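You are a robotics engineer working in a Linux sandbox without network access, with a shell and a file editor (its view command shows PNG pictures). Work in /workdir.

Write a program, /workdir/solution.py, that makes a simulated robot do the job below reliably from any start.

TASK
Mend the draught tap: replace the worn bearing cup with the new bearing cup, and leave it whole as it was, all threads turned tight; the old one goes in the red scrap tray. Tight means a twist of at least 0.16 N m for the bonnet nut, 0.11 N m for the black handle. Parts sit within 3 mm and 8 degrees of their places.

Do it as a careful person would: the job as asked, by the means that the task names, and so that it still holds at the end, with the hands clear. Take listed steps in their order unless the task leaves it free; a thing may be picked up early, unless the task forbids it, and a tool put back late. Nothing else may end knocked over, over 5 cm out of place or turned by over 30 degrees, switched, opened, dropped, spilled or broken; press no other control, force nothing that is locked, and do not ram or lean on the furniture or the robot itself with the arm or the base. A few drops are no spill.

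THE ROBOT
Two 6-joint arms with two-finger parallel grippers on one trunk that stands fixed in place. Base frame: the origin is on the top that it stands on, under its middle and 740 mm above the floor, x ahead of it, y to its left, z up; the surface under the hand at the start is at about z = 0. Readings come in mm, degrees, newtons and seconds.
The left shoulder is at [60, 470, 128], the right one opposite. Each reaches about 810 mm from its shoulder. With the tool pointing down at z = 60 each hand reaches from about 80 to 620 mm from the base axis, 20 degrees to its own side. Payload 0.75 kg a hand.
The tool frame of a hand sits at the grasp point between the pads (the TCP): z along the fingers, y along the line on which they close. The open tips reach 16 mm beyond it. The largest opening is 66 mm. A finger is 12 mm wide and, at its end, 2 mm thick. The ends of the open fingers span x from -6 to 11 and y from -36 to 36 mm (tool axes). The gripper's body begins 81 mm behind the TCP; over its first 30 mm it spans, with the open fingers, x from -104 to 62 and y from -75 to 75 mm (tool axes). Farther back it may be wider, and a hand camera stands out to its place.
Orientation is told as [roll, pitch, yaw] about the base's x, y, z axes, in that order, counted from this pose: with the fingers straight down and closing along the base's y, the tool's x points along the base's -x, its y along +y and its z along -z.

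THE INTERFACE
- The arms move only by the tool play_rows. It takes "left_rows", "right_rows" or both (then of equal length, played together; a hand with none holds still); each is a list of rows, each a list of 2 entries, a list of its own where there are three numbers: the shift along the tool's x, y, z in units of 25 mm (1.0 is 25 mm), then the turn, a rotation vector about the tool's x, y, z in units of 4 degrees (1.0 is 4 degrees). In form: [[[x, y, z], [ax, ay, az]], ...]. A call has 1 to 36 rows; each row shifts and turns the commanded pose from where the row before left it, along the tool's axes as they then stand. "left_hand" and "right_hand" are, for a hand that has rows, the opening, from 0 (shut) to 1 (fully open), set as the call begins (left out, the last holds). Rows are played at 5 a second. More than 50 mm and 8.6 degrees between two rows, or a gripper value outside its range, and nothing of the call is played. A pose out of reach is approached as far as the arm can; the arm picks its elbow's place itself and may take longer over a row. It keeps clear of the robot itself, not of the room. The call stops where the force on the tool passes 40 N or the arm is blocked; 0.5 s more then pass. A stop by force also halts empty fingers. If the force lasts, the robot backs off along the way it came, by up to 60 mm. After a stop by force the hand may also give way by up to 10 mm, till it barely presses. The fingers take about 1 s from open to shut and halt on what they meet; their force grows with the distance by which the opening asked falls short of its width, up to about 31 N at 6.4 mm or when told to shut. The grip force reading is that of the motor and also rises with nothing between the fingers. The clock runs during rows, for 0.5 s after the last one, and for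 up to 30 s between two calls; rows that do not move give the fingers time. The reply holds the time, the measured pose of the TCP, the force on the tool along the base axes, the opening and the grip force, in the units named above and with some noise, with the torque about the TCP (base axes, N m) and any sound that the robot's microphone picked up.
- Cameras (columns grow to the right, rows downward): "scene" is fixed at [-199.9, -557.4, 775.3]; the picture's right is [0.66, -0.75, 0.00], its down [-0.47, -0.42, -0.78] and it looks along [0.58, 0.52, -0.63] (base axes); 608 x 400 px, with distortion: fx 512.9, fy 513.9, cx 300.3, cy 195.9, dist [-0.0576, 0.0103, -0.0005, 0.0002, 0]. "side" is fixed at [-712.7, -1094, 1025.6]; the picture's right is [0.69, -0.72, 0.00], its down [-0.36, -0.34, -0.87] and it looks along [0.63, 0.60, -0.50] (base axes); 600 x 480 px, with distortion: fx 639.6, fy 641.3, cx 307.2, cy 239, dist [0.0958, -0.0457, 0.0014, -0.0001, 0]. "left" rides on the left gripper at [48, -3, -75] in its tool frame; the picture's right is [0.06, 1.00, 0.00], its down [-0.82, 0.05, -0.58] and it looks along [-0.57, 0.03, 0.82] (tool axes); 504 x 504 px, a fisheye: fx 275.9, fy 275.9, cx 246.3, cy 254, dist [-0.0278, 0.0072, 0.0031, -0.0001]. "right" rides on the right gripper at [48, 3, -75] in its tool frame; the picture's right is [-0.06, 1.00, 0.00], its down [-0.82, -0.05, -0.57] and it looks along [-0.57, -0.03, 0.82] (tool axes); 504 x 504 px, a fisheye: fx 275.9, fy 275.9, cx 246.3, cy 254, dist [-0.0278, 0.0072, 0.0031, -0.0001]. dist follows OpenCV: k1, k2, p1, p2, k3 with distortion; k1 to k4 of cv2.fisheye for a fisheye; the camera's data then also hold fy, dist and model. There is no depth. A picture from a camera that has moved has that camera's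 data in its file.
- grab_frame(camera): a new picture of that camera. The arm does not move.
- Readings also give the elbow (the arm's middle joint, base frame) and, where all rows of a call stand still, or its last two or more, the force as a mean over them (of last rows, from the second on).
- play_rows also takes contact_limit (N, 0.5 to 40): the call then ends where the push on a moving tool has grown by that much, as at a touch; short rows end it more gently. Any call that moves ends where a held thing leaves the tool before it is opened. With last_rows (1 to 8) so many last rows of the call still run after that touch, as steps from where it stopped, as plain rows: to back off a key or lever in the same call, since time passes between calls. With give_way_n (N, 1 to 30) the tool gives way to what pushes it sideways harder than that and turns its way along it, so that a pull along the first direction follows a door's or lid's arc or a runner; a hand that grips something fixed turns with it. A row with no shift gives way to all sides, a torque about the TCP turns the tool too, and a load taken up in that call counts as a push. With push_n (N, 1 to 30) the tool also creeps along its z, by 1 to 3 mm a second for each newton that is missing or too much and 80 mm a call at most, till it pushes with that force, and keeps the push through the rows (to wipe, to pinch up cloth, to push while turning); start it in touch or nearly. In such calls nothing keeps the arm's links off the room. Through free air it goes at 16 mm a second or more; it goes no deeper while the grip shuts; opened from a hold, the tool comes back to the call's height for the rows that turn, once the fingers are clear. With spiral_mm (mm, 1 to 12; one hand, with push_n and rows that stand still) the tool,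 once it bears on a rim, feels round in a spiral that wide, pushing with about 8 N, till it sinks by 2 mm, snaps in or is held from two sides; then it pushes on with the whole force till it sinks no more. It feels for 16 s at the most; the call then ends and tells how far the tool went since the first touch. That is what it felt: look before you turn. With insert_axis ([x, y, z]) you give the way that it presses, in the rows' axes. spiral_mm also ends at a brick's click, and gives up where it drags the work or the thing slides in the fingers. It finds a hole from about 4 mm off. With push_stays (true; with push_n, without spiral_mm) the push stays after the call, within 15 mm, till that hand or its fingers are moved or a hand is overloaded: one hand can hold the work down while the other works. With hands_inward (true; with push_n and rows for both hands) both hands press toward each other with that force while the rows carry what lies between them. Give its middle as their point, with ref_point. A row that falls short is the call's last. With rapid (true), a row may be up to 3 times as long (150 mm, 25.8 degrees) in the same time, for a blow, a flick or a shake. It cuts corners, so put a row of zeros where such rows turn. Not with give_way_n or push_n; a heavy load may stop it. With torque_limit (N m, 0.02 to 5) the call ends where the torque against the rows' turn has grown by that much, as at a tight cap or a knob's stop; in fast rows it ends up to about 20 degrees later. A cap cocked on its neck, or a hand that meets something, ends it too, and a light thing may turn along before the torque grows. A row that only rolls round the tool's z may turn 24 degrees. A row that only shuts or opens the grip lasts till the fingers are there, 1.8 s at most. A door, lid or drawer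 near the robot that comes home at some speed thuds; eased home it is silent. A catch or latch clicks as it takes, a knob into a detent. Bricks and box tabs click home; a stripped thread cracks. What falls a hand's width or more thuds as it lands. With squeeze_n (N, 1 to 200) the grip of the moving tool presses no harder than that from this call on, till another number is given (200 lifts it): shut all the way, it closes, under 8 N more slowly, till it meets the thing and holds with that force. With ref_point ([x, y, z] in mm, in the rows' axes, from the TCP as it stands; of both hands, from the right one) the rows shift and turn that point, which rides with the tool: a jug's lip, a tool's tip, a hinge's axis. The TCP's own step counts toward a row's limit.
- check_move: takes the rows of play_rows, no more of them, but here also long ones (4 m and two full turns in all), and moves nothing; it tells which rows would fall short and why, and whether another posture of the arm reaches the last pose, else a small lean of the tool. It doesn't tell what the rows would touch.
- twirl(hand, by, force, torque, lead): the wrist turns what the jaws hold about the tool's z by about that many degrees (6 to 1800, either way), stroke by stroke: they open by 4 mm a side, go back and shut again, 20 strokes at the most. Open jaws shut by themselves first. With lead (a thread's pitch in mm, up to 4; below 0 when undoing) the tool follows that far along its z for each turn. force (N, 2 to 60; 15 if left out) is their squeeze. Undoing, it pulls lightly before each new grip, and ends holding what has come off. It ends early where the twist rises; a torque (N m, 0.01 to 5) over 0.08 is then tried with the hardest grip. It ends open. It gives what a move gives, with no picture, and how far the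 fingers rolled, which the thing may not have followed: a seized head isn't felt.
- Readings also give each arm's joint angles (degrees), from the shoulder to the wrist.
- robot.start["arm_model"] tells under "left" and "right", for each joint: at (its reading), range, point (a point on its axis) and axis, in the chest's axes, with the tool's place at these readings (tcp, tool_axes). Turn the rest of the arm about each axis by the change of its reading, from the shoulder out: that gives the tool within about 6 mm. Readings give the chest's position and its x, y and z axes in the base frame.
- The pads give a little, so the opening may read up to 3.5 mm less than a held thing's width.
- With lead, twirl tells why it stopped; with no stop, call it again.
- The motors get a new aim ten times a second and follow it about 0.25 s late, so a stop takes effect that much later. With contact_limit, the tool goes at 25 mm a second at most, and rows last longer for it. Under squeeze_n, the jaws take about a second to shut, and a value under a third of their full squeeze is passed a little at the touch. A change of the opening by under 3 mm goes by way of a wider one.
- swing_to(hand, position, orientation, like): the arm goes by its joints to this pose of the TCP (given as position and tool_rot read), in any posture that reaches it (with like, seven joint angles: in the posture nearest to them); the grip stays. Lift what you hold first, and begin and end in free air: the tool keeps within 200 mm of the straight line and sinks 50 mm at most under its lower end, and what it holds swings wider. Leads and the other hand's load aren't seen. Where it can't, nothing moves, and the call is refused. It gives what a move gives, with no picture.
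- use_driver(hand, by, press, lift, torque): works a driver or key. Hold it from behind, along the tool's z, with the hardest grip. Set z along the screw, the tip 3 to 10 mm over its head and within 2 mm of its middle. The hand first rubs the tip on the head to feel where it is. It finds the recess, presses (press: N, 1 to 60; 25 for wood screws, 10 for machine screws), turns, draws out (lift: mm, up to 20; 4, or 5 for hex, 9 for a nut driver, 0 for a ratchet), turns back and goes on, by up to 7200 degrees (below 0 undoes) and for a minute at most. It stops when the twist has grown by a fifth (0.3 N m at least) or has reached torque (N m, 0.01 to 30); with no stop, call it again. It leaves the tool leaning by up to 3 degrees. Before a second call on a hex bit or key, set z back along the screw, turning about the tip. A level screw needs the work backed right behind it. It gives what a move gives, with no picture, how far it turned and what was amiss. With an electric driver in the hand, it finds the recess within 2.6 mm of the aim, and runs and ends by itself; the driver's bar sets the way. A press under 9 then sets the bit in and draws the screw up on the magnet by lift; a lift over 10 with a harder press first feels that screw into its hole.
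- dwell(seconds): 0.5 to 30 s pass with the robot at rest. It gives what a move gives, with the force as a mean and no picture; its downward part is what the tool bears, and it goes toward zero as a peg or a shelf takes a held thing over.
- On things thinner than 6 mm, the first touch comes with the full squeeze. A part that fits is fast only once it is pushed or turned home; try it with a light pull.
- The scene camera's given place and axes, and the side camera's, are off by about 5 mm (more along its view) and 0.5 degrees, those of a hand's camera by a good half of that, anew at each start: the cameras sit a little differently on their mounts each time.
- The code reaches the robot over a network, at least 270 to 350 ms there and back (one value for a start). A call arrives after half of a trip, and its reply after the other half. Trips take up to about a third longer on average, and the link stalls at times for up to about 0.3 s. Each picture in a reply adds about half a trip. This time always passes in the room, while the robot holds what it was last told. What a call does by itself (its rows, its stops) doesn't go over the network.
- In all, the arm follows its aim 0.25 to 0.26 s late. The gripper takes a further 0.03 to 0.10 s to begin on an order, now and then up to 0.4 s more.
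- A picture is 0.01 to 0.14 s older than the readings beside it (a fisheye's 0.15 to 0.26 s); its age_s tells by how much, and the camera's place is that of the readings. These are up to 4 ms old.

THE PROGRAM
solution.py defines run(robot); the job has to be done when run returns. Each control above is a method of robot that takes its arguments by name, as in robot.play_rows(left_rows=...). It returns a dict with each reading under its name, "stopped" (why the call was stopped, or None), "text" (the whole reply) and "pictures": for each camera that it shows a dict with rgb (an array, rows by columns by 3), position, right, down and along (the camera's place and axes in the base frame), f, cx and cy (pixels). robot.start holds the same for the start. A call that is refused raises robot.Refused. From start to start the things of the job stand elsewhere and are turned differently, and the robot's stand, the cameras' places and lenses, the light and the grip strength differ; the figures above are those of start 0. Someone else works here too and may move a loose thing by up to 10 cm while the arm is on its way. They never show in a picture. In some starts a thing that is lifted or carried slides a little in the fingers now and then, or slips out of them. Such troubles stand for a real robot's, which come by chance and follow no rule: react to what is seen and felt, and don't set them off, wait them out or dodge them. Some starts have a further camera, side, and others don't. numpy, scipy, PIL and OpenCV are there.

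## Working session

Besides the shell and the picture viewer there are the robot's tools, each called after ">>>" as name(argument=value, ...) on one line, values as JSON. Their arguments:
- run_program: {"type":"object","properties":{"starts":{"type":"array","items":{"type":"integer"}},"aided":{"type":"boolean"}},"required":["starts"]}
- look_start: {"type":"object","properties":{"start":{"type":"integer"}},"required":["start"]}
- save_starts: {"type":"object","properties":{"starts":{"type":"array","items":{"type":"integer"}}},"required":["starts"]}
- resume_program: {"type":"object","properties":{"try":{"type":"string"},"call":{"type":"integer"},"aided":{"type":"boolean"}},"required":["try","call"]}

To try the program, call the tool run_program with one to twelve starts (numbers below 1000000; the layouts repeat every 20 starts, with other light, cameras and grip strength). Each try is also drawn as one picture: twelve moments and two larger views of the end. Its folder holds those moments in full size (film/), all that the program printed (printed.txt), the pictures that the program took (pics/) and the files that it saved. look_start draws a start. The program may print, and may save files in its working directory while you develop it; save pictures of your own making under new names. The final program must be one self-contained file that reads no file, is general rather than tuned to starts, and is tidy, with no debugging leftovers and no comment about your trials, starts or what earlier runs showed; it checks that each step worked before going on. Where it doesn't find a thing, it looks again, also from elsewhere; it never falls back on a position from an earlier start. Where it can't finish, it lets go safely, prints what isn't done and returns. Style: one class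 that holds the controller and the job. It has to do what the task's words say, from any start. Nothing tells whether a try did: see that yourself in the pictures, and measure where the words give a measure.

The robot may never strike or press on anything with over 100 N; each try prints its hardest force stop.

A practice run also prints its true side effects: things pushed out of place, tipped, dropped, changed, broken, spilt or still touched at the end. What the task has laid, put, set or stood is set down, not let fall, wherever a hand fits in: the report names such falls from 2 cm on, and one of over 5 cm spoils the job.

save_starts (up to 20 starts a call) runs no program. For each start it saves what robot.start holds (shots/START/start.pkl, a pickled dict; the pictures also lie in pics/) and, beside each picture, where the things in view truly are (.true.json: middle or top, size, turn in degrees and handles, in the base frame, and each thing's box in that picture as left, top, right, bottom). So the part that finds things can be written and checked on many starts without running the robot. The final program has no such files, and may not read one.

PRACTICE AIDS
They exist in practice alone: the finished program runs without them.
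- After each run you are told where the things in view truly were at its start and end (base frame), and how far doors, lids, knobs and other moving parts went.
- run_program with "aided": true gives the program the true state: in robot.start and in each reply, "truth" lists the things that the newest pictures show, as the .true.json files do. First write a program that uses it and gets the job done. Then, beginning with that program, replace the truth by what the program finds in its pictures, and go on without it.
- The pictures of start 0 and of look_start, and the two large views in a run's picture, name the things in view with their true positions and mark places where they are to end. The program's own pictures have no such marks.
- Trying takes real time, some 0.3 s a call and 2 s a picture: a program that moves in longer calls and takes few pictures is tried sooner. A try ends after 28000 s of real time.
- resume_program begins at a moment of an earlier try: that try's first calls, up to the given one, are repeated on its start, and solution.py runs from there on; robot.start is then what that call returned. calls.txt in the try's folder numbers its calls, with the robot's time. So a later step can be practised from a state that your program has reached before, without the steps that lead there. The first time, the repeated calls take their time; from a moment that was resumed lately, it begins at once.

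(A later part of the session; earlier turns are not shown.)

```bash
cd /workdir; cat src/00_head.py src/10_geom.py src/20_cam.py
```

```text
"""Replace the bearing cup of the draught tap.

All lengths are in mm. Work is planned in the bench frame: its origin is on the table under the
lever, x runs from the spout to the back plate, z is up. Each arm keeps a Kalman estimate of its
own errors (joint offsets, sag, camera mount, place of the bench) from pictures of the tap's plate.
"""
import itertools
from collections import namedtuple
from types import SimpleNamespace

import cv2
import numpy as np
from scipy import ndimage
from scipy.spatial.transform import Rotation

HANDS = ("left", "right")
JOINTS = [0, 1, 3, 4, 5, 6]
UP = np.array([0.0, 0.0, 1.0])
FINGERS_DOWN = np.diag([-1.0, 1.0, -1.0])
FULL_OPENING = 66.0
TIP = 16.4          # from the TCP to the fingertips
WRIST = 199.7       # from the TCP back to the wrist's centre
REACH = 596.0       # from the shoulder to the wrist's centre, with the elbow still bent
ROLL_END = 165.0    # degrees that the wrist may roll either way

# An arm's errors: joint offsets, camera mount, sag per N m, and the base's place on the bench.
OFFSETS, MOUNT, SAG, BASE = slice(0, 6), slice(6, 12), slice(12, 16), slice(16, 22)
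ERROR_SPREAD = np.r_[np.radians([1, 1, 1, 2.5, 2.5, 4]), np.radians([0.45] * 3), 2.5, 2.5, 4,
                     np.radians([0.2, 0.2, 0.4, 0.4]), np.radians([0.3, 0.3, 4]), 30, 30, 5]
PLAY_SPREAD = np.r_[np.radians([0.08] * 3), 0.35, 0.35, 0.35]

# The tap and its stand.
PLATE = (-54.8, 75.8, -55.3, 55.3, 5.7)
SCREWS = np.array([[-43.8, -44, 5.7], [-43.8, 44, 5.7], [63.2, 44, 5.7], [63.2, -44, 5.7]])
HALF_TURN = np.array([[-1, 0, 0, 20.2], [0, -1, 0, 0], [0, 0, 1, 0], [0, 0, 0, 1]])
TRAY = (-60, 60, -45, 45, 28)
LEVER_TOP = 150.0
PITCH = 1.5
TILT = 40.0         # degrees that the hand leans to one side, then the other, to turn a part over

# Tints are bounds on red / green, blue / green and green, with the table's colour as 1.
WHITE = ((1.09, 1.75), (0.95, 1.6), (0.8, 9))
RED = ((2.4, 99), (0.85, 9), (0, 9))
PINK = ((1.7, 99), (0.98, 9), (0, 9))

# A part's heights count from its foot. face: the radius on its top at which its tint shows.
# seat: the foot's height in the whole tap. grip, width: the TCP's height and the opening where the fingers hold it.
# rims: radius, height, bearing from the camera and half width of the arcs that show as edges; width 0 is both flanks.
# thread: degrees that it surely turns freely, N m to tighten it by, and the height at which its bore begins.
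Thread = namedtuple("Thread", "run twist mouth")
Part = namedtuple("Part", "name radius height face seat grip width rims tint shiny thread", defaults=[False, None])
CUP_RIMS = ((9, 16.2, 180, 85), (5.3, 17, 0, 70), (8.9, 0.3, 0, 80))
NEW_CUP = Part("new bearing cup", 9, 17, 6.6, 95, 26.5, 17, CUP_RIMS, WHITE, True)
WORN_CUP = Part("worn bearing cup", 9, 17, 6.6, 95, 26.5, 17, CUP_RIMS, ((1.5, 2.7), (0.35, 0.95), (0.1, 9)))
WASHER = Part("friction washer", 11, 7, 7.8, 112, 17, 21, ((10.8, 6.3, 180, 85), (5.85, 7, 0, 70), (10.7, 0, 0, 80)), RED)
NUT = Part("bonnet nut", 17, 30, 10.9, 93, 24, 33, ((14.6, 29.7, 0, 180), (6.5, 29.8, 0, 180)),
           ((1.1, 1.7), (1.05, 2), (0.08, 9)), True, Thread(960, 0.23, 26))
COLLAR = Part("brass collar", 10, 12, 7.2, 124, 18.5, 19.3, ((9.6, 10.9, 180, 85), (5.25, 11, 0, 70), (10.1, 0.8, 0, 80)),
              ((1.1, 2.7), (0, 0.85), (0.1, 9)), True)
HANDLE = Part("black handle", 13, 75, 6.1, 137, 50, 21.5,
              ((10.8, 75, 180, 75), (12.4, 62.3, 0, 60), (12.1, 56.9, 0, 60), (9.8, 15.4, 0, 70))
              + tuple((8.1 + 0.07 * z, z, 90, 0) for z in range(22, 44, 4)),
              ((1.1, 2), (1.0, 2), (0, 1)), False, Thread(1260, 0.16, 0))
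LEVER = Part("lever", 4.75, LEVER_TOP, 0, 0, 0, 9.5,
             ((3.7, 150, 0, 180),) + tuple((4.75, z, 90, 0) for z in range(138, 148)), None)
UPTURNED_NUT = NUT._replace(rims=((16.6, 30.6, 0, 180), (13.8, 30.6, 0, 180), (6.5, 3, 180, 90)))

# Places to look round from, in the base frame: x, y toward the arm's own side, z and yaw.
LOOKOUTS = ((250, 230, 290, -10), (270, 170, 290, -60), (270, 150, 290, -120),
            (330, 330, 290, -25), (200, 90, 280, -15), (400, 200, 280, -100), (300, 330, 290, -165))

# The chart of the table.
CELL = 5.0
CHART = np.stack(np.meshgrid(np.arange(-400, 450, CELL), np.arange(-600, 600, CELL), [0.0], indexing="ij"), -1)[:, :, 0]


class Mishap(Exception):
    """A step went wrong and may be tried again."""


class Unfinished(Exception):
    """The job cannot go on."""


# ---------------------------------------------------------------- geometry

def rotation(vector):
    return cv2.Rodrigues(np.asarray(vector, float))[0]


def rotvec(matrix):
    return Rotation.from_matrix(matrix).as_rotvec()


def frame(axes=np.eye(3), origin=(0, 0, 0)):
    pose = np.eye(4)
    pose[:3, :3], pose[:3, 3] = axes, origin
    return pose


def nudged(pose, change):
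    """The pose turned about its origin by change[:3] and shifted by change[3:], in outer axes."""
    return frame(rotation(change[:3]) @ pose[:3, :3], pose[:3, 3] + change[3:])


def shifted(pose, shift):
    return frame(pose[:3, :3], pose[:3, 3] + shift)


def difference(pose, other):
    """The change that nudges other onto pose."""
    return np.r_[rotvec(pose[:3, :3] @ other[:3, :3].T), pose[:3, 3] - other[:3, 3]]


def apply(pose, points):
    return np.asarray(points, float) @ pose[:3, :3].T + pose[:3, 3]


def unit(vectors):
    return vectors / (np.linalg.norm(vectors, axis=-1, keepdims=True) + 1e-12)


def level_distance(points, other):
    return np.linalg.norm((np.asarray(points, float) - other)[..., :2], axis=-1)


def shortfall(value, wanted):
    return np.maximum(0, wanted - value)


def square_up(matrix):
    u, _, v = np.linalg.svd(np.asarray(matrix, float))
    return u @ v


def upright(point, yaw):
    """A tool pose with the fingers straight down."""
    return frame(rotation(UP * np.radians(yaw)) @ FINGERS_DOWN, point)


def tilted(part, middle, yaw, tilt):
    """A tool pose that holds a part's middle between the fingertips, tilted about the line on which they close."""
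    axes = rotation(UP * np.radians(yaw)) @ rotation([0, np.radians(tilt), 0]) @ FINGERS_DOWN
    return frame(axes, middle) @ frame(origin=[-3, 0, min(part.radius - 3.5, part.height / 2 + 1, 10) - TIP])


def held_pose(middle, up, height):
    """A part's pose in the tool's frame, from a point at some height over its foot and the way that is up for it."""
    up = unit(up * [1, 0, 1])
    return frame(np.transpose([np.cross([0, 1, 0], up), [0, 1, 0], up]), middle * [1, 0, 1] - up * height)


def bearing_of(vector):
    return np.degrees(np.arctan2(vector[1], vector[0]))


def ways_across(axis, *tilts):
    """Yaws at which the fingers close across a part's axis, each paired with these tilts."""
    yaws = (bearing_of(axis), bearing_of(axis) + 180) if abs(axis[2]) < 0.5 else range(0, 360, 30)
    return list(itertools.product(yaws, tilts))


def jacobian(function, x, steps):
    base = function(x)
    return np.stack([(function(x + step) - base) / step.sum() for step in np.diag(steps)], -1)


def robust_fit(residuals, x, steps, mean, information, scale, rounds=5):
    """Gauss-Newton with Cauchy weights and a Gaussian prior; gives the estimate and its covariance."""
    for _ in range(rounds):
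        r, slope = residuals(x), jacobian(residuals, x, steps)
        weighted = slope.T / (1 + (r / scale) ** 2)
        covariance = np.linalg.inv(weighted @ slope + information)
        x = x - covariance @ (weighted @ r + information @ (x - mean))
    return x, covariance


def rectangle(x0, x1, y0, y1, z, spacing):
    """Points on a level rectangle's sides, clear of its corners, with their outward normals."""
    points, normals = [], []
    corners = np.array([[x0, y0, z], [x1, y0, z], [x1, y1, z], [x0, y1, z], [x0, y0, z]], float)
    for a, b in zip(corners, corners[1:]):
        length, along = np.linalg.norm(b - a), unit(b - a)
        for s in np.linspace(4, length - 4, int(length / spacing)):
            points.append(a + s * along)
            normals.append(np.cross(along, UP))
    return np.array(points), np.array(normals)


# ---------------------------------------------------------------- arm model

def make_arm(start, hand):
    model, chest = start["arm_model"][hand], np.array(start["chest position"], float)
    side = 1 if hand == "left" else -1
    camera_axes = [[0.0599 * side, -0.8167, -0.574], [0.9982, 0.0491 * side, 0.0344 * side], [0, -0.575, 0.8181]]
    return SimpleNamespace(
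        name=hand, side=side,
        zero=np.radians(np.array(model["at"])[JOINTS]),
        limits=np.radians(np.array(model["range"])[JOINTS]),
        points=np.array(model["point"])[JOINTS] + chest,
        axes=unit(np.array(model["axis"])[JOINTS]),
        home=frame(square_up(np.transpose(model["tool_axes"])), np.array(model["tcp"]) + chest),
        camera=frame(square_up(camera_axes), [47.7, -3.0 * side, -75.4]),
        bench=np.eye(4), errors=np.zeros(len(ERROR_SPREAD)), covariance=np.diag(ERROR_SPREAD ** 2),
        joints=np.radians(np.array(start[hand + "_joint angles"])[JOINTS]),
        droop=np.zeros(6), drag=np.zeros(6), part=None, hold=None, width=0.0, oriented=False, studied=False, parked=False)


def forward(arm, joints):
    """The tool pose at these joint angles, and a point and the axis of each joint."""
    pose, points, axes = np.eye(4), [], []
    for point, axis, angle in zip(arm.points, arm.axes, joints - arm.zero):
        points.append(apply(pose, point))
        axes.append(pose[:3, :3] @ axis)
        turn = rotation(axis * angle)
        pose = pose @ frame(turn, point - turn @ point)
    return pose @ arm.home, np.array(points), np.array(axes)


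def inverse(arm, pose, guess):
    """The joint angles near guess that reach the pose, or None."""
    joints = np.array(guess, float)
    for _ in range(40):
        reached, points, axes = forward(arm, joints)
        miss = difference(pose, reached)
        if np.abs(miss[:3]).max() < 1e-6 and np.abs(miss[3:]).max() < 1e-3:
            return joints
        slope = np.vstack([axes.T, np.cross(axes, reached[:3, 3] - points).T])
        step = np.linalg.lstsq(slope, miss, rcond=None)[0]
        joints += step / max(1, np.abs(step).max() / 0.3)
    return None


def joint_errors(arm, joints, errors):
    """How far the true joint angles lie from the read ones: fixed offsets plus sag under weight."""
    pose, points, axes = forward(arm, joints)
    centres = np.array([points[1] + points[2], points[2] + points[4], points[4] + pose[:3, 3]]) / 2
    weights = np.outer([-0.008, -0.007, -0.010], UP)
    loads = [np.cross(centres[k:] - points[j], weights[k:]).sum(0) @ axes[j]
             for j, k in ((1, 0), (2, 1), (3, 2), (4, 2))]
    return errors[OFFSETS] + np.r_[0, errors[SAG] * loads, 0]


def base_pose(arm, errors):
    return frame(rotation(errors[BASE][:3]), errors[BASE][3:]) @ arm.bench


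def true_tool(arm, joints, errors):
    return base_pose(arm, errors) @ forward(arm, joints + joint_errors(arm, joints, errors))[0]


def true_camera(arm, joints, errors):
    return true_tool(arm, joints, errors) @ nudged(arm.camera, errors[MOUNT])


def joints_for(arm, pose, guess):
    """The joint readings at which the tool truly has this bench pose, or None."""
    joints = inverse(arm, np.linalg.inv(base_pose(arm, arm.errors)) @ pose, guess)
    return None if joints is None else joints - joint_errors(arm, joints, arm.errors)


def learn(arm, slope, prior, change, posterior):
    """Fold a fit of some quantities that depend on the errors into the arm's estimate."""
    gain = arm.covariance @ slope.T @ np.linalg.inv(prior)
    arm.errors = arm.errors + gain @ change
    covariance = arm.covariance - gain @ (prior - posterior) @ gain.T
    arm.covariance = (covariance + covariance.T) / 2


# ---------------------------------------------------------------- reach and paths

def shoulder(arm):
    return apply(base_pose(arm, arm.errors), arm.points[1])


def lean_of(pose):
    return np.degrees(np.arccos(min(1, abs(pose[2, 2]))))


def within_reach(arm, pose, pivot=None):
    """The pose, leaned outward about a point (or the TCP) no more than the arm needs to reach it."""
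    pivot, root = pose[:3, 3] if pivot is None else pivot, shoulder(arm)
    axis = unit(np.cross(pivot - root, UP))
    for lean in np.radians(np.arange(0, 50, 0.5)):
        turn = rotation(axis * lean)
        leaned = frame(turn, pivot - turn @ pivot) @ pose
        if np.linalg.norm(apply(leaned, [0, 0, -WRIST]) - root) <= REACH:
            break
    return leaned


def off_table(pose, part):
    """The pose, raised as far as keeps the fingertips beside the part from the table."""
    tips = apply(pose, list(itertools.product((-1, 9), (-part.radius - 8, part.radius + 8), [TIP])))
    return shifted(pose, UP * shortfall(tips[:, 2].min(), 0.5))


def posture(arm, pose):
    """The joint readings, elbow up and within their ranges, at which the tool has this bench pose, or None."""
    local = np.linalg.inv(base_pose(arm, arm.errors)) @ pose
    x, y, _ = apply(local, [0, 0, -WRIST]) - arm.points[1]
    guess = np.r_[-arm.side * np.arctan2(y, x), np.radians([10, 70, 0, 100, 0])]
    unrolled, _, axes = forward(arm, guess)
    guess[5] = np.arctan2(np.cross(unrolled[:3, 1], local[:3, 1]) @ axes[5], unrolled[:3, 1] @ local[:3, 1])
    joints = joints_for(arm, pose, guess)
    if joints is None:
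        return None
    joints = (joints + np.pi) % (2 * np.pi) - np.pi
    inside = (joints > arm.limits[:, 0] + 0.06) & (joints < arm.limits[:, 1] - 0.06)
    return joints if inside.all() else None


def rows_needed(start, end, pace):
    change = difference(end, start)
    return max(np.linalg.norm(change[3:]) / pace, np.degrees(np.linalg.norm(change[:3])) / 8)


def line(start, end, pace):
    """Poses from just after start to end, pace mm and 8 degrees apart at most."""
    count = int(np.ceil(max(1, rows_needed(start, end, pace))))
    return [nudged(start, difference(end, start) * (k + 1) / count) for k in range(count)]


def joint_line(arm, start, end, pace):
    """Joint angles from just after start to end, between which the tool goes pace mm and 8 degrees at most."""
    poses = [forward(arm, joints)[0] for joints in np.linspace(start, end, 7)]
    count = int(np.ceil(max(1, 6.3 * max(rows_needed(a, b, pace) for a, b in zip(poses, poses[1:])))))
    return list(np.linspace(start, end, count + 1)[1:])


def shrinking_spiral(arm, aim, rows=14):
    """Aims that shake the joints' friction out, so that the tool comes to rest close to the aim."""
    outward = unit((aim[:3, 3] - arm.points[1]) * [1, 1, 0])
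    across = 5 * np.cross(UP, outward) + 8 * UP
    return [shifted(aim, (6 * outward * np.cos(k * np.pi / 2) + across * np.sin(k * np.pi / 2)) * (1 - k / rows))
            for k in range(rows + 1)]


def gripper_points(opening):
    """Points on the gripper's rail, its rear bracket, its camera and its fingers, in the tool's frame."""
    points = [[x, y, -81] for x in (-27, 0, 27) for y in np.linspace(-75, 75, 9)]
< truncated lines 342-343 >
...= [[x, y, -63] for x in (45, 66) for y in (-14, 14)]
    for up, side, outer in itertools.product(np.linspace(0, 1, 9), (-1, 1), (0, 1)):
        y = side * (opening / 2 + outer * (3 + 39 * up ** 1.5))
        points += [[x, y, TIP - 97 * up] for x in np.linspace(-6 - 14 * up, 11 + 20 * up, 2 + 2 * outer)]
    return np.array(points, float)


# ---------------------------------------------------------------- pictures

def make_view(picture):
    """A picture with its lens and pose; colours are divided by that of the green table."""
    rgb = picture["rgb"].astype(np.float32) + 2
    pixels = rgb[::4, ::4].reshape(-1, 3)
    pixels = pixels[(pixels[:, 1] > 35) & (pixels[:, 1] < 254)]
    greenness = pixels[:, 1] / (pixels[:, 0] + pixels[:, 2])
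    table = np.median(pixels[greenness > np.percentile(greenness, 75)], 0)
    colour = rgb / table
    axes = square_up(np.transpose([picture["right"], picture["down"], picture["along"]]))
    return SimpleNamespace(
        colour=colour, white=257 / table, pose=frame(axes, picture["position"]),
        focal=np.array([picture["f"], picture.get("fy", picture["f"])]),
        centre=np.array([picture["cx"], picture["cy"]]),
        dist=np.array(picture.get("dist", np.zeros(5)), float), fisheye=picture.get("model") == "fisheye")


def altered(record, **changes):
    return SimpleNamespace(**{**vars(record), **changes})


def hues(view):
    """The view with most of its brightness taken out, so that chrome stands out by its outline alone."""
    colour = ndimage.gaussian_filter(view.colour, (0.5, 0.5, 0))
    green = colour[..., 1:2]
    return altered(view, colour=np.dstack([2 * colour[..., ::2] / (green + 0.05), 0.3 * np.log(green + 0.1)]))


def is_table(colour):
    red, green, blue = np.moveaxis(colour, -1, 0)
    return (np.abs(red / green - 1) < 0.14) & (np.abs(blue / green - 1) < 0.1) & (green > 0.3)


def lens_scale(view, angle):
    return 1 + sum(k * angle ** (2 * n + 2) for n, k in enumerate(view.dist[:4]))


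def project(view, points, pose=None):
    pose = view.pose if pose is None else pose
    local = (np.asarray(points, float) - pose[:3, 3]) @ pose[:3, :3]
    if view.fisheye:
        radius = np.linalg.norm(local[..., :2], axis=-1, keepdims=True) + 1e-9
        angle = np.minimum(np.arctan2(radius, local[..., 2:]), 1.6)
        flat = local[..., :2] / radius * angle * lens_scale(view, angle)
    else:
        flat = np.clip(local[..., :2] / np.maximum(local[..., 2:], 1), -1.5, 1.5)
        square = (flat ** 2).sum(-1, keepdims=True)
        flat = flat * (1 + view.dist[0] * square + view.dist[1] * square ** 2)
    return flat * view.focal + view.centre


def rays(view, pixels):
    seen = (np.asarray(pixels, float) - view.centre) / view.focal
    size = np.linalg.norm(seen, axis=-1, keepdims=True) + 1e-9
    true = size
    for _ in range(6):
        true = size / (lens_scale(view, true) if view.fisheye
                       else 1 + view.dist[0] * true ** 2 + view.dist[1] * true ** 4)
    angle = true if view.fisheye else np.arctan(true)
    return np.concatenate([seen / size * np.sin(angle), np.cos(angle)], -1) @ view.pose[:3, :3].T


def on_level(view, pixels, height):
    direction = rays(view, pixels)
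    return view.pose[:3, 3] + direction * (height - view.pose[2, 3]) / np.minimum(direction[..., 2:], -1e-3)


def in_picture(view, pixels, margin=6):
    height, width = view.colour.shape[:2]
    inside = (pixels > margin).all(-1) & (pixels < [width - 1 - margin, height - 1 - margin]).all(-1)
    return inside & (np.linalg.norm(pixels - view.centre, axis=-1) < (285 - margin if view.fisheye else 1e4))


def sample(image, pixels):
    if image.ndim == 3:
        return np.stack([sample(image[..., k], pixels) for k in range(image.shape[2])], -1)
    return ndimage.map_coordinates(image, [pixels[..., 1], pixels[..., 0]], order=1, mode="nearest")


def outline_normals(view, points, tangents, inner, pose=None):
    """Pixels of outline points and the picture's normals there, pointing away from the inner points."""
    pixels = project(view, points, pose)
    along = unit(project(view, points + 0.1 * tangents, pose) - pixels)
    normals = np.stack([along[:, 1], -along[:, 0]], 1)
    return pixels, normals * np.sign(((pixels - project(view, inner, pose)) * normals).sum(1, keepdims=True))


def find_edges(image, pixels, normals, reach):
    """Along each normal, the place within reach where the image rises most steeply, and that slope."""
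    step, pad = 0.25, 6
    offsets = np.arange(-reach - pad * step, reach + pad * step + 1e-6, step)
    profiles = sample(image, pixels[:, None] + normals[:, None] * offsets[:, None])
    slopes = ndimage.gaussian_filter1d(profiles, 0.6 / step, axis=1, order=1, mode="nearest") / step
    if slopes.ndim == 3:
        slopes = np.linalg.norm(slopes, axis=-1)
    best, index = slopes[:, pad:-pad].argmax(1) + pad, np.arange(len(pixels))
    before, peak, after = (slopes[index, best + k] for k in (-1, 0, 1))
    found = offsets[best] + step * np.clip(0.5 * (before - after) / (before - 2 * peak + after - 1e-9), -1, 1)
    return pixels + normals * found[:, None], peak * ((peak >= before) & (peak >= after))


def bright_spot(image, pixel, radius):
    """The middle of the bright spot near a pixel, and how far it stands out."""
    grid = np.mgrid[-1:1:25j, -1:1:25j].reshape(2, -1).T
    grid = grid[np.linalg.norm(grid, axis=1) <= 1]
    rim = np.linalg.norm(grid, axis=1) > 0.8
    for _ in range(5):
        values = sample(image, pixel + radius * grid)
        ground = np.median(values[rim])
        contrast = np.percentile(values, 95) - ground
        weights = np.clip((values - ground) / (contrast + 1e-6) - 0.15, 0, 0.4) + 1e-9
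        pixel = pixel + radius * weights @ grid / weights.sum()
    return pixel, contrast if np.percentile(values[rim], 85) - ground < 0.5 * contrast else 0


# ---------------------------------------------------------------- the fingers and the stand as landmarks

def finger_outline(opening):
    """Points on the outline of both fingers as the hand's camera sees it, with tangents and inner points."""
    points, tangents = [], []
    for side in (-1, 1):
        face = side * opening / 2
        for start, direction, steps in (
                ([-0.93, face, TIP], [-0.167, 0, -1], np.linspace(3, 50, 12)),
                ([-0.93, face, TIP], [1, 0, 0], np.linspace(2, 7.8, 6)),
                ([8.81, face + side * 1.69, TIP], [0.263, side * 0.207, -1], np.linspace(3, 35, 12))):
            points += [np.add(start, np.multiply(direction, s)) for s in steps]
            tangents += [direction] * len(steps)
    points = np.array(points)
    inner = np.c_[np.full(len(points), 5.0), np.sign(points[:, 1]) * opening / 2, np.minimum(points[:, 2], 8)]
    return points, np.array(tangents, float), inner


def fit_mount(arm, views):
    """Learn where the camera sits on the hand from the outline of the open fingers in some pictures."""
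    lens = views[0]
    shade = np.log(np.max([view.colour[..., 1] for view in views], 0) + 0.25)
    points, tangents, inner = finger_outline(FULL_OPENING)
    pixels, normals = outline_normals(lens, points, tangents, inner, arm.camera)
    shifts = np.mgrid[-7:7.1:0.7, -6:6.1:0.75, -11:11.1:1.0].reshape(3, -1).T
    trials, smooth = project(lens, points - shifts[:, None], arm.camera), ndimage.gaussian_filter(shade, 1)
    contrast = np.clip(sample(smooth, trials + 2.5 * normals) - sample(smooth, trials - 2.5 * normals), -1, 0.7)
    mount, prior = np.r_[0, 0, 0, shifts[contrast.sum(1).argmax()]], arm.covariance[MOUNT, MOUNT]
    for reach in (4, 2, 1.5):
        pixels, normals = outline_normals(lens, points, tangents, inner, nudged(arm.camera, mount))
        found, slopes = find_edges(np.exp(shade / 2), pixels, normals, reach)
        good = slopes > 0.05

        def misses(change):
            return ((project(lens, points, nudged(arm.camera, change)) - found) * normals).sum(1)[good] / 0.4
        mount, posterior = robust_fit(misses, mount, PLAY_SPREAD / 10, arm.errors[MOUNT], np.linalg.inv(prior), reach)
    if (np.abs(misses(mount)) < 1.5).sum() < 0.7 * len(points):
        return False
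    learn(arm, np.eye(len(arm.errors))[MOUNT], prior, mount - arm.errors[MOUNT], posterior)
    return True


def stand_marks(view, pose, reach):
    """Screws and edges of the stand near their expected pixels: points, pixels, normals and weights."""
    green, marks = view.colour[..., 1], []
    for screw in SCREWS:
        pixel = project(view, screw, pose)
        if in_picture(view, pixel, 10):
            found, contrast = bright_spot(green, pixel, 6.5 * view.focal[0] / np.linalg.norm(screw - pose[:3, 3]))
            if contrast > 0.25 and np.linalg.norm(found - pixel) < reach + 1:
                marks += [(screw, found, normal, 1 / 0.3) for normal in np.eye(2)]
    points, outward = rectangle(*PLATE, 8)
    points[((pose[:3, 3] - points) * outward).sum(1) > 0, 2] = 0
    pixels, normals = outline_normals(view, points, np.cross(outward, UP), points - outward, pose)
    found, slopes = find_edges(green, pixels, normals, reach)
    inside = sample(view.colour, found - 3.5 * normals)
    good = (in_picture(view, pixels) & (slopes > 0.05) & is_table(sample(view.colour, found + 3 * normals))
            & ~is_table(inside) & (inside[:, 1] > 0.17))
    marks += [(p, f, n, 1 / 0.6) for p, f, n in zip(points[good], found[good], normals[good])]
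    return [np.array(column) for column in zip(*marks)] if marks else None


def fit_stand(view, prior, start=np.zeros(6), reaches=(6, 3, 2)):
    """The change of the view's pose that lays the stand over its picture, or None where too little shows."""
    change = start
    for reach in reaches:
        marks = stand_marks(view, nudged(view.pose, change), reach)
        if marks is None:
            return None
        points, found, normals, weights = marks

        def misses(trial):
            return ((project(view, points, nudged(view.pose, trial)) - found) * normals).sum(1) * weights
        change, posterior = robust_fit(misses, change, PLAY_SPREAD / 10, 0, np.linalg.inv(prior), reach / 2)
    agree = np.abs(misses(change)) < 1.5
    if agree.sum() < 16 or agree.mean() < 0.6:
        return None
    return SimpleNamespace(change=change, posterior=posterior, support=int(agree.sum()))


def locate(arm, view, start=None):
    """Set the view's pose on the bench from the arm's model and, where the stand shows, learn from it."""
    view.pose = true_camera(arm, view.joints, arm.errors)
    slope = jacobian(lambda errors: difference(true_camera(arm, view.joints, errors), view.pose),
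                     arm.errors, ERROR_SPREAD / 100)
    prior = slope @ arm.covariance @ slope.T + np.diag(PLAY_SPREAD ** 2)
    fit = view.fit = fit_stand(view, prior, np.zeros(6) if start is None else difference(start, view.pose))
    if fit is not None:
        learn(arm, slope, prior, fit.change, fit.posterior)
        view.pose = nudged(view.pose, fit.change)
    view.tool = view.pose @ np.linalg.inv(nudged(arm.camera, arm.errors[MOUNT]))
    return fit


def find_plates(view):
    """Search a picture, posed in the base frame, for the stand's plate, which looks the same after a half turn.
    Gives the base's and the camera's bench poses for each way in which it may stand."""
    grey = view.colour.min(2)
    spots = ndimage.gaussian_filter(grey, 1.2) - ndimage.gaussian_filter(grey, 3.5)
    rows, columns = np.nonzero((spots == ndimage.maximum_filter(spots, 7)) & (spots > 0.05))
    pixels = np.c_[columns, rows].astype(float)
    angles = np.linspace(0, 2 * np.pi, 12, endpoint=False)
    places = on_level(view, pixels, PLATE[4])
    around = sample(view.colour, project(view, places[:, None] + 7.5 * np.c_[np.cos(angles), np.sin(angles), 0 * angles]))
    plain = (~is_table(around) & (np.abs(around[..., 0] / around[..., 2] - 1) < 0.25)).mean(1) > 0.7
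    keep = plain & (np.linalg.norm(places[:, :2] - [300, 0], axis=1) < 450) & (around[..., 1].std(1) < 0.15)
    order = np.argsort(-spots[rows, columns][keep])[:30]
    pixels, places = pixels[keep][order], places[keep][order]
    guesses = {}
    for (i, j), (a, b) in itertools.product(itertools.permutations(range(len(places)), 2), ((0, 1), (1, 2))):
        seen, true = places[j] - places[i], SCREWS[b] - SCREWS[a]
        if abs(np.linalg.norm(seen) / np.linalg.norm(true) - 1) > 0.13:
            continue
        turn = rotation(UP * (np.arctan2(true[1], true[0]) - np.arctan2(seen[1], seen[0])))
        bench = frame(turn, (SCREWS[a] + SCREWS[b] - turn @ (places[i] + places[j])) / 2)
        distances = np.linalg.norm(apply(bench, places)[:, None] - SCREWS, axis=2)
        pairs = tuple((k, distances[:, k].argmin()) for k in range(4) if distances[:, k].min() < 14)
        if len(pairs) >= 3:
            guesses[pairs] = bench
    prior = np.diag(np.r_[np.radians([3, 3, 6]), 25, 25, 6] ** 2)
    for pairs, bench in guesses.items():
        screws, spots_used = map(list, zip(*pairs))
        trial = altered(view, pose=bench @ view.pose)
        change, _ = robust_fit(
            lambda c: (project(trial, SCREWS[screws], nudged(trial.pose, c)) - pixels[spots_used]).ravel(),
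            np.zeros(6), PLAY_SPREAD / 10, 0, np.linalg.inv(prior), 10)
        fit = fit_stand(trial, prior, change, (4, 2))
        if fit is not None and fit.support >= 28:
            yield bench, nudged(trial.pose, fit.change)


def find_tap(arm, views):
    """Learn the bench's place from some pictures. Tells whether they agree on it, and on which way round the tap stands:
    the right way, nothing bright shows where the dark handle and back plate should be."""
    solid = np.array([[6 * np.cos(a), 6 * np.sin(a), z] for a in range(6) for z in range(165, 211, 9)]
                     + [[62, y, z] for y in range(-20, 21, 8) for z in range(55, 86, 6)], float)

    def agreement(trial, first, camera):
        fitted = [first] if locate(trial, first, camera) else []
        fitted += [view for view in views if view is not first and locate(trial, view)]
        gaps, turned_gaps = (sum(share(view, is_table(view.colour) | (view.colour[..., 1] > 0.9), points) for view in fitted)
                             for points in (solid, apply(HALF_TURN, solid)))
        return sum(view.fit.support for view in fitted) - 30 * gaps, turned_gaps - gaps
    ways = [(turn @ bench, view, turn @ camera) for view in views
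            for bench, camera in find_plates(altered(view, pose=true_camera(arm, view.joints, arm.errors)))
            for turn in (np.eye(4), HALF_TURN)]
    scores = [agreement(altered(arm, bench=bench), view, camera) for bench, view, camera in ways]
    support, lead = max(scores, default=(0, 0))
    if support < 20 * len(views) or lead < 0.3:
        return False
    arm.bench, view, camera = ways[scores.index((support, lead))]
    agreement(arm, view, camera)
    return True
```

```bash
cd /workdir; cat src/25_parts.py
```

```text
# ---------------------------------------------------------------- the parts and the tray

def circle(radius, height, angles):
    return np.stack([radius * np.cos(angles), radius * np.sin(angles), height + 0 * angles], -1)


def has_tint(colour, tint):
    red, green, blue = np.moveaxis(colour, -1, 0)
    return np.all([(low < value) & (value < high)
                   for value, (low, high) in zip((red / green, blue / green, green), tint)], 0)


def tinted(view, part):
    """The pixels that have the part's colour, or its glare."""
    glare = (view.colour > 0.88 * view.white).sum(2) >= 2
    return has_tint(view.colour, part.tint) | (glare & part.shiny)


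def unhidden(view, points):
    """Which points the fingers do not hide."""
    eye, local = (apply(np.linalg.inv(view.tool), p) for p in (view.pose[:3, 3], points))
    clear = True
    for face in (11, -4):
        way = (face - eye[0]) / np.minimum(local[..., 0] - eye[0], -1e-6)
        hit = eye + way[..., None] * (local - eye)
        clear &= (way > 1) | (np.abs(hit[..., 1]) < view.opening / 2 - 1) | (hit[..., 2] > TIP + 1)
    return clear


def share(view, mask, points):
    """The share of the points, along their last axis, that are seen to fall on the mask."""
    pixels = project(view, points)
    return (sample(mask.astype(np.float32), pixels) * in_picture(view, pixels, 2) * unhidden(view, points)).mean(-1)


def rim_points(part, pose, eye):
    """Points on the rims that show from the eye, and their tangents, in the part's own frame."""
    x, y, _ = apply(np.linalg.inv(pose), eye)
    points = []
    for radius, height, bearing, half in part.rims:
        flank = np.degrees(np.arccos(min(1, radius / np.hypot(x, y))))
        if bearing == 0 and half < 180:
            half = max(1, min(half, flank - 5))
        angles = bearing + np.linspace(-half, half, int(half * radius / 30)) if half else np.array([-flank, flank])
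        points += list(circle(radius, height, np.arctan2(y, x) + np.radians(angles)))
    return np.array(points), np.cross(UP, points)


def fit_part(view, part, pose, spread, trials, shown=None):
    """Lay the part's rims over the picture's edges: first the best of some trial changes of its pose, then
    a fit within the spread. Gives the new pose and the share of the rims that lie on an edge."""
    points, tangents = rim_points(part, pose, view.pose[:3, 3])
    if shown is not None:
        visible = shown(apply(pose, points))
        points, tangents = points[visible], tangents[visible]

    def outline(change):
        placed = nudged(pose, change)
        return outline_normals(view, apply(placed, points), tangents @ placed[:3, :3].T, apply(placed, points * UP))
    _, normals = outline(np.zeros(6))
    arms = points @ pose[:3, :3].T
    tried = project(view, pose[:3, 3] + arms + np.cross(trials[:, None, :3], arms) + trials[:, None, 3:])
    steps = np.linalg.norm(sample(view.colour, tried + 1.3 * normals) - sample(view.colour, tried - 1.3 * normals), axis=-1)
    change = trials[(np.sqrt(np.minimum(steps, 0.6)).mean(1) - 0.003 * ((trials / spread) ** 2).sum(1)).argmax()]
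    for reach in (2.5, 1.5):
        pixels, normals = outline(change)
        found, slopes = find_edges(view.colour, pixels, normals, reach)
        good = (slopes > 0.03) & in_picture(view, pixels)

        def misses(trial):
            return ((project(view, apply(nudged(pose, trial), points)) - found) * normals).sum(1)[good] / 0.7
        change, _ = robust_fit(misses, change, PLAY_SPREAD / 10, 0, np.diag(spread ** -2.0), 1)
    return nudged(pose, change), (np.abs(misses(change)) < 1.3).sum() / len(points)


def fit_upright(view, part, foot, reach, rise=0.3):
    """Where an upright part's foot is, within reach and rise of a guess, and the fit's support."""
    steps = np.linspace(-reach, reach, 2 * int(reach / 0.6) + 1)
    shifts = np.array(list(itertools.product(steps, steps, np.arange(-int(rise), rise))))
    spread = np.r_[0.002, 0.002, 0.002, reach, reach, rise]
    pose, support = fit_part(view, part, frame(origin=foot), spread, np.pad(shifts, ((0, 0), (3, 0))))
    return pose[:3, 3], support


def fit_held(view, part, expected):
    """A held part's pose in the tool's frame, near the expected one, and the fit's support."""
    own = altered(view, pose=np.linalg.inv(view.tool) @ view.pose)
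    tilt, ahead, along = np.mgrid[-0.18:0.18:7j, -5:5:21j, -6:6:13j].reshape(3, -1)
    trials = np.c_[0 * tilt, tilt, 0 * tilt, ahead + tilt * expected[2, 3], 0 * tilt, along]
    spread = np.r_[0.01, 0.03, 0.003, 2 + 0.02 * expected[2, 3], 0.4, 1.5]
    return fit_part(own, part, expected, spread, trials, lambda points: np.abs(points[:, 1]) < 0.82 * part.radius)


def find_held(view, part, expected):
    """A held part's pose in the tool's frame, even if it has slid along the fingers; else the expected one."""
    best = (0.45, expected)
    for slide in range(-70, 80, 10):
        if slide == 0 or TIP - 2 < expected[2, 3] + slide < TIP + part.height:
            hold, support = fit_held(view, part, shifted(expected, UP * slide))
            best = max(best, (support - 0.08 * (slide != 0), hold), key=lambda fit: fit[0])
    return best[1]


def face_ring(part):
    return circle(part.face, part.height, np.linspace(0, 2 * np.pi, 14, False))


def spot_part(view, part, near, reach, ground=None):
    """Places within reach of a point where the part seems to stand on the table: (score up to 1, foot), best first."""
    mask = tinted(view, part)
    ground = (is_table(view.colour) if ground is None else ground) & ~mask
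    rows, columns = np.nonzero(ndimage.binary_closing(mask, iterations=2 + int(2 * part.face)))
    tops = on_level(view, np.c_[columns, rows], part.height)
    seen = (level_distance(tops, near) < reach) & (level_distance(tops, view.pose[:3, 3]) < 2 * view.pose[2, 3])
    feet = np.pad(np.unique(np.round(tops[seen, :2] / 2), axis=0) * 2, ((0, 0), (0, 1)))
    feet = feet[share(view, mask, feet[:, None] + face_ring(part)) > 0.45]
    sight = feet - view.pose[:3, 3]
    angles = np.arctan2(sight[:, 1:2], sight[:, :1]) + np.linspace(-1.6, 1.6, 9)
    radius = part.radius + 1.5 + np.linalg.norm(sight, axis=1, keepdims=True) / 130
    scores = (share(view, mask, feet[:, None] + face_ring(part)) ** 2
              * (0.15 + 0.85 * share(view, ground, feet[:, None] + circle(radius, part.height, angles)))
              * (0.15 + 0.85 * share(view, ground, feet[:, None] + circle(radius, 0, angles + np.pi))))
    spots = []
    while len(spots) < 4 and scores.max(initial=0) > 0.15:
        apart = level_distance(feet, feet[scores.argmax()])
        spots.append((scores.max(), feet[(apart < 8) & (scores > 0.93 * scores.max())].mean(0)))
        scores = scores * (apart > 2 * part.radius)
    return spots


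def confirm_part(view, part, guesses):
    """The foot of the part where a close picture shows it standing on the table near one of some guesses, or None."""
    mask, best = tinted(view, part), (0.42, None)
    for guess in guesses:
        foot, support = fit_upright(view, part, guess * [1, 1, 0], 6)
        if support > best[0] and (support > 0.68 or share(view, mask, foot + face_ring(part)) > 0.4):
            best = (support, foot)
    return best[1]


def lump(part):
    """A stand-in with which spot_part finds a part that lies on its side."""
    return part._replace(radius=np.hypot(part.radius, part.height / 2), height=1.6 * part.radius,
                         face=min(part.radius, part.height / 2) / 2)


def grain(view):
    """How clearly each pixel lies on an edge, and which way that faces: a complex number of twice the angle."""
    down, right = (ndimage.gaussian_filter(np.sqrt(view.colour), (0.7, 0.7, 0), order) for order in np.eye(3, dtype=int)[:2])
    squares = (right + 1j * down) ** 2
    return ndimage.gaussian_filter(squares.sum(2), 0.7) / (ndimage.gaussian_filter(np.abs(squares).sum(2), 0.7) + 0.001)


def lying(part):
    """The part with the rims that show when it lies on its side."""
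    if part is HANDLE:
        rims = [(radius, height, 0, 60) for radius, height, _, half in part.rims if half] + [(9.8, 0, 0, 60)]
        return part._replace(rims=rims + [(9.8 if z < 15 else 8.1 + 0.07 * z, z, 90, 0) for z in range(3, 68, 4)])
    ends = [(16.8, 0), (16.8, 25.5), (15, 30)] if part is NUT else [(part.radius - 0.3, z) for z in (0, part.height)]
    flanks = [(part.radius, z, 90, 0) for z in np.linspace(0.15, 0.8, 8) * part.height]
    return part._replace(rims=[(radius, z, 0, 65) for radius, z in ends] + flanks)


def how_it_lies(views, part, near):
    """The middle of a part on the table and the way from its foot to its top, from some close pictures, or None."""
    ways = [(part, np.eye(3))] + [(UPTURNED_NUT, np.eye(3))] * (part is NUT)
    ways += [(lying(part), rotation(UP * yaw) @ rotation([0, np.pi / 2, 0]))
             for yaw in np.radians(np.arange(0, 360 if part.thread else 180, 6))]
    grains, fits = [grain(view) for view in views], []
    for shape, axes in ways:
        stands = axes[2, 2] > 0.5
        reach = 10 if stands else 7 + part.height // 4
        shifts = np.mgrid[-reach:reach + 1, -10:11].reshape(2, -1).T @ [np.cross(axes[:, 1], UP), axes[:, 1]]
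        middle = near * [1, 1, 0] + UP * (part.height if stands else part.width + 1) / 2
        pose, scores = frame(axes, middle - axes[:, 2] * part.height / 2), 0
        for view, field in zip(views, grains):
            points, tangents = rim_points(shape, pose, view.pose[:3, 3])
            facing = outline_normals(view, apply(pose, points), tangents @ axes.T, apply(pose, points * UP))[1] @ [1, 1j]
            pixels = np.clip(project(view, apply(pose, points) + shifts[:, None]).round().astype(int), 0, len(field) - 1)
            scores = scores + (field[pixels[..., 1], pixels[..., 0]] / facing ** 2).real.mean(1) / len(views)
        fits.append((scores.max(), middle + shifts[scores.argmax()], -UP if shape is UPTURNED_NUT else axes[:, 2]))
    score, middle, axis = max(fits, key=lambda fit: fit[0])
    ring = middle * [1, 1, 0] + face_ring(part if abs(axis[2]) > 0.5 else lump(part))
    shown = np.mean([share(view, tinted(view, part), ring) for view in views])
    return (middle, axis) if score > 0.3 and shown > 0.4 else None


def on_chart(field, points):
    """The values of a field over the chart under some points."""
    return sample(field, (np.atleast_2d(points)[..., 1::-1] - CHART[0, 0, 1::-1]) / CELL).reshape(np.shape(points)[:-1])


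def distance_to(cells):
    """A field over the chart: how far it is to the nearest of some cells."""
    return CELL * ndimage.distance_transform_edt(~cells) if cells.any() else np.full(cells.shape, 500.0)


def find_tray(view):
    """The middle of the red tray where a picture shows enough of its outline, or None."""
    red = ndimage.binary_closing(has_tint(view.colour, RED) | has_tint(view.colour, PINK), iterations=2)
    depth = distance_to(share(view, red, CHART[:, :, None] + np.outer([2, 14, 26], UP)) <= 0.9)
    if depth.max() < 15:
        return None
    rim, outward = rectangle(*TRAY, 12)
    middle, grid = CHART[depth == depth.max()][0], np.mgrid[-6:7, -6:7, 0:1].reshape(3, -1).T
    for step in (6, 1.5):
        middles, best = middle + step * grid, -np.inf
        for yaw in np.radians(np.arange(0, 180, 9)):
            points, normals = middles[:, None] + rim @ rotation(UP * yaw).T, outward @ rotation(UP * yaw).T
            inner, outer = points - 4 * normals, points + 5 * normals
            outer[((view.pose[:3, 3] - points) * normals).sum(-1) > 0, 2] = 0
            scores = (share(view, red, inner) + share(view, ~red, outer)) / 2 - share(view, ~red, inner) - share(view, red, outer)
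            if scores.max() > best:
                best, middle = scores.max(), middles[scores > scores.max() - 0.01].mean(0)
    return middle if best > 0.4 else None


def shows_in_tray(view, part, tray):
    """Whether a picture shows the part standing or lying on the tray's floor."""
    floor = has_tint(view.colour, PINK)
    return any(score > 0.35 for shape in (part, lump(part)) for score, _ in spot_part(view, shape, tray, 70, floor))
```

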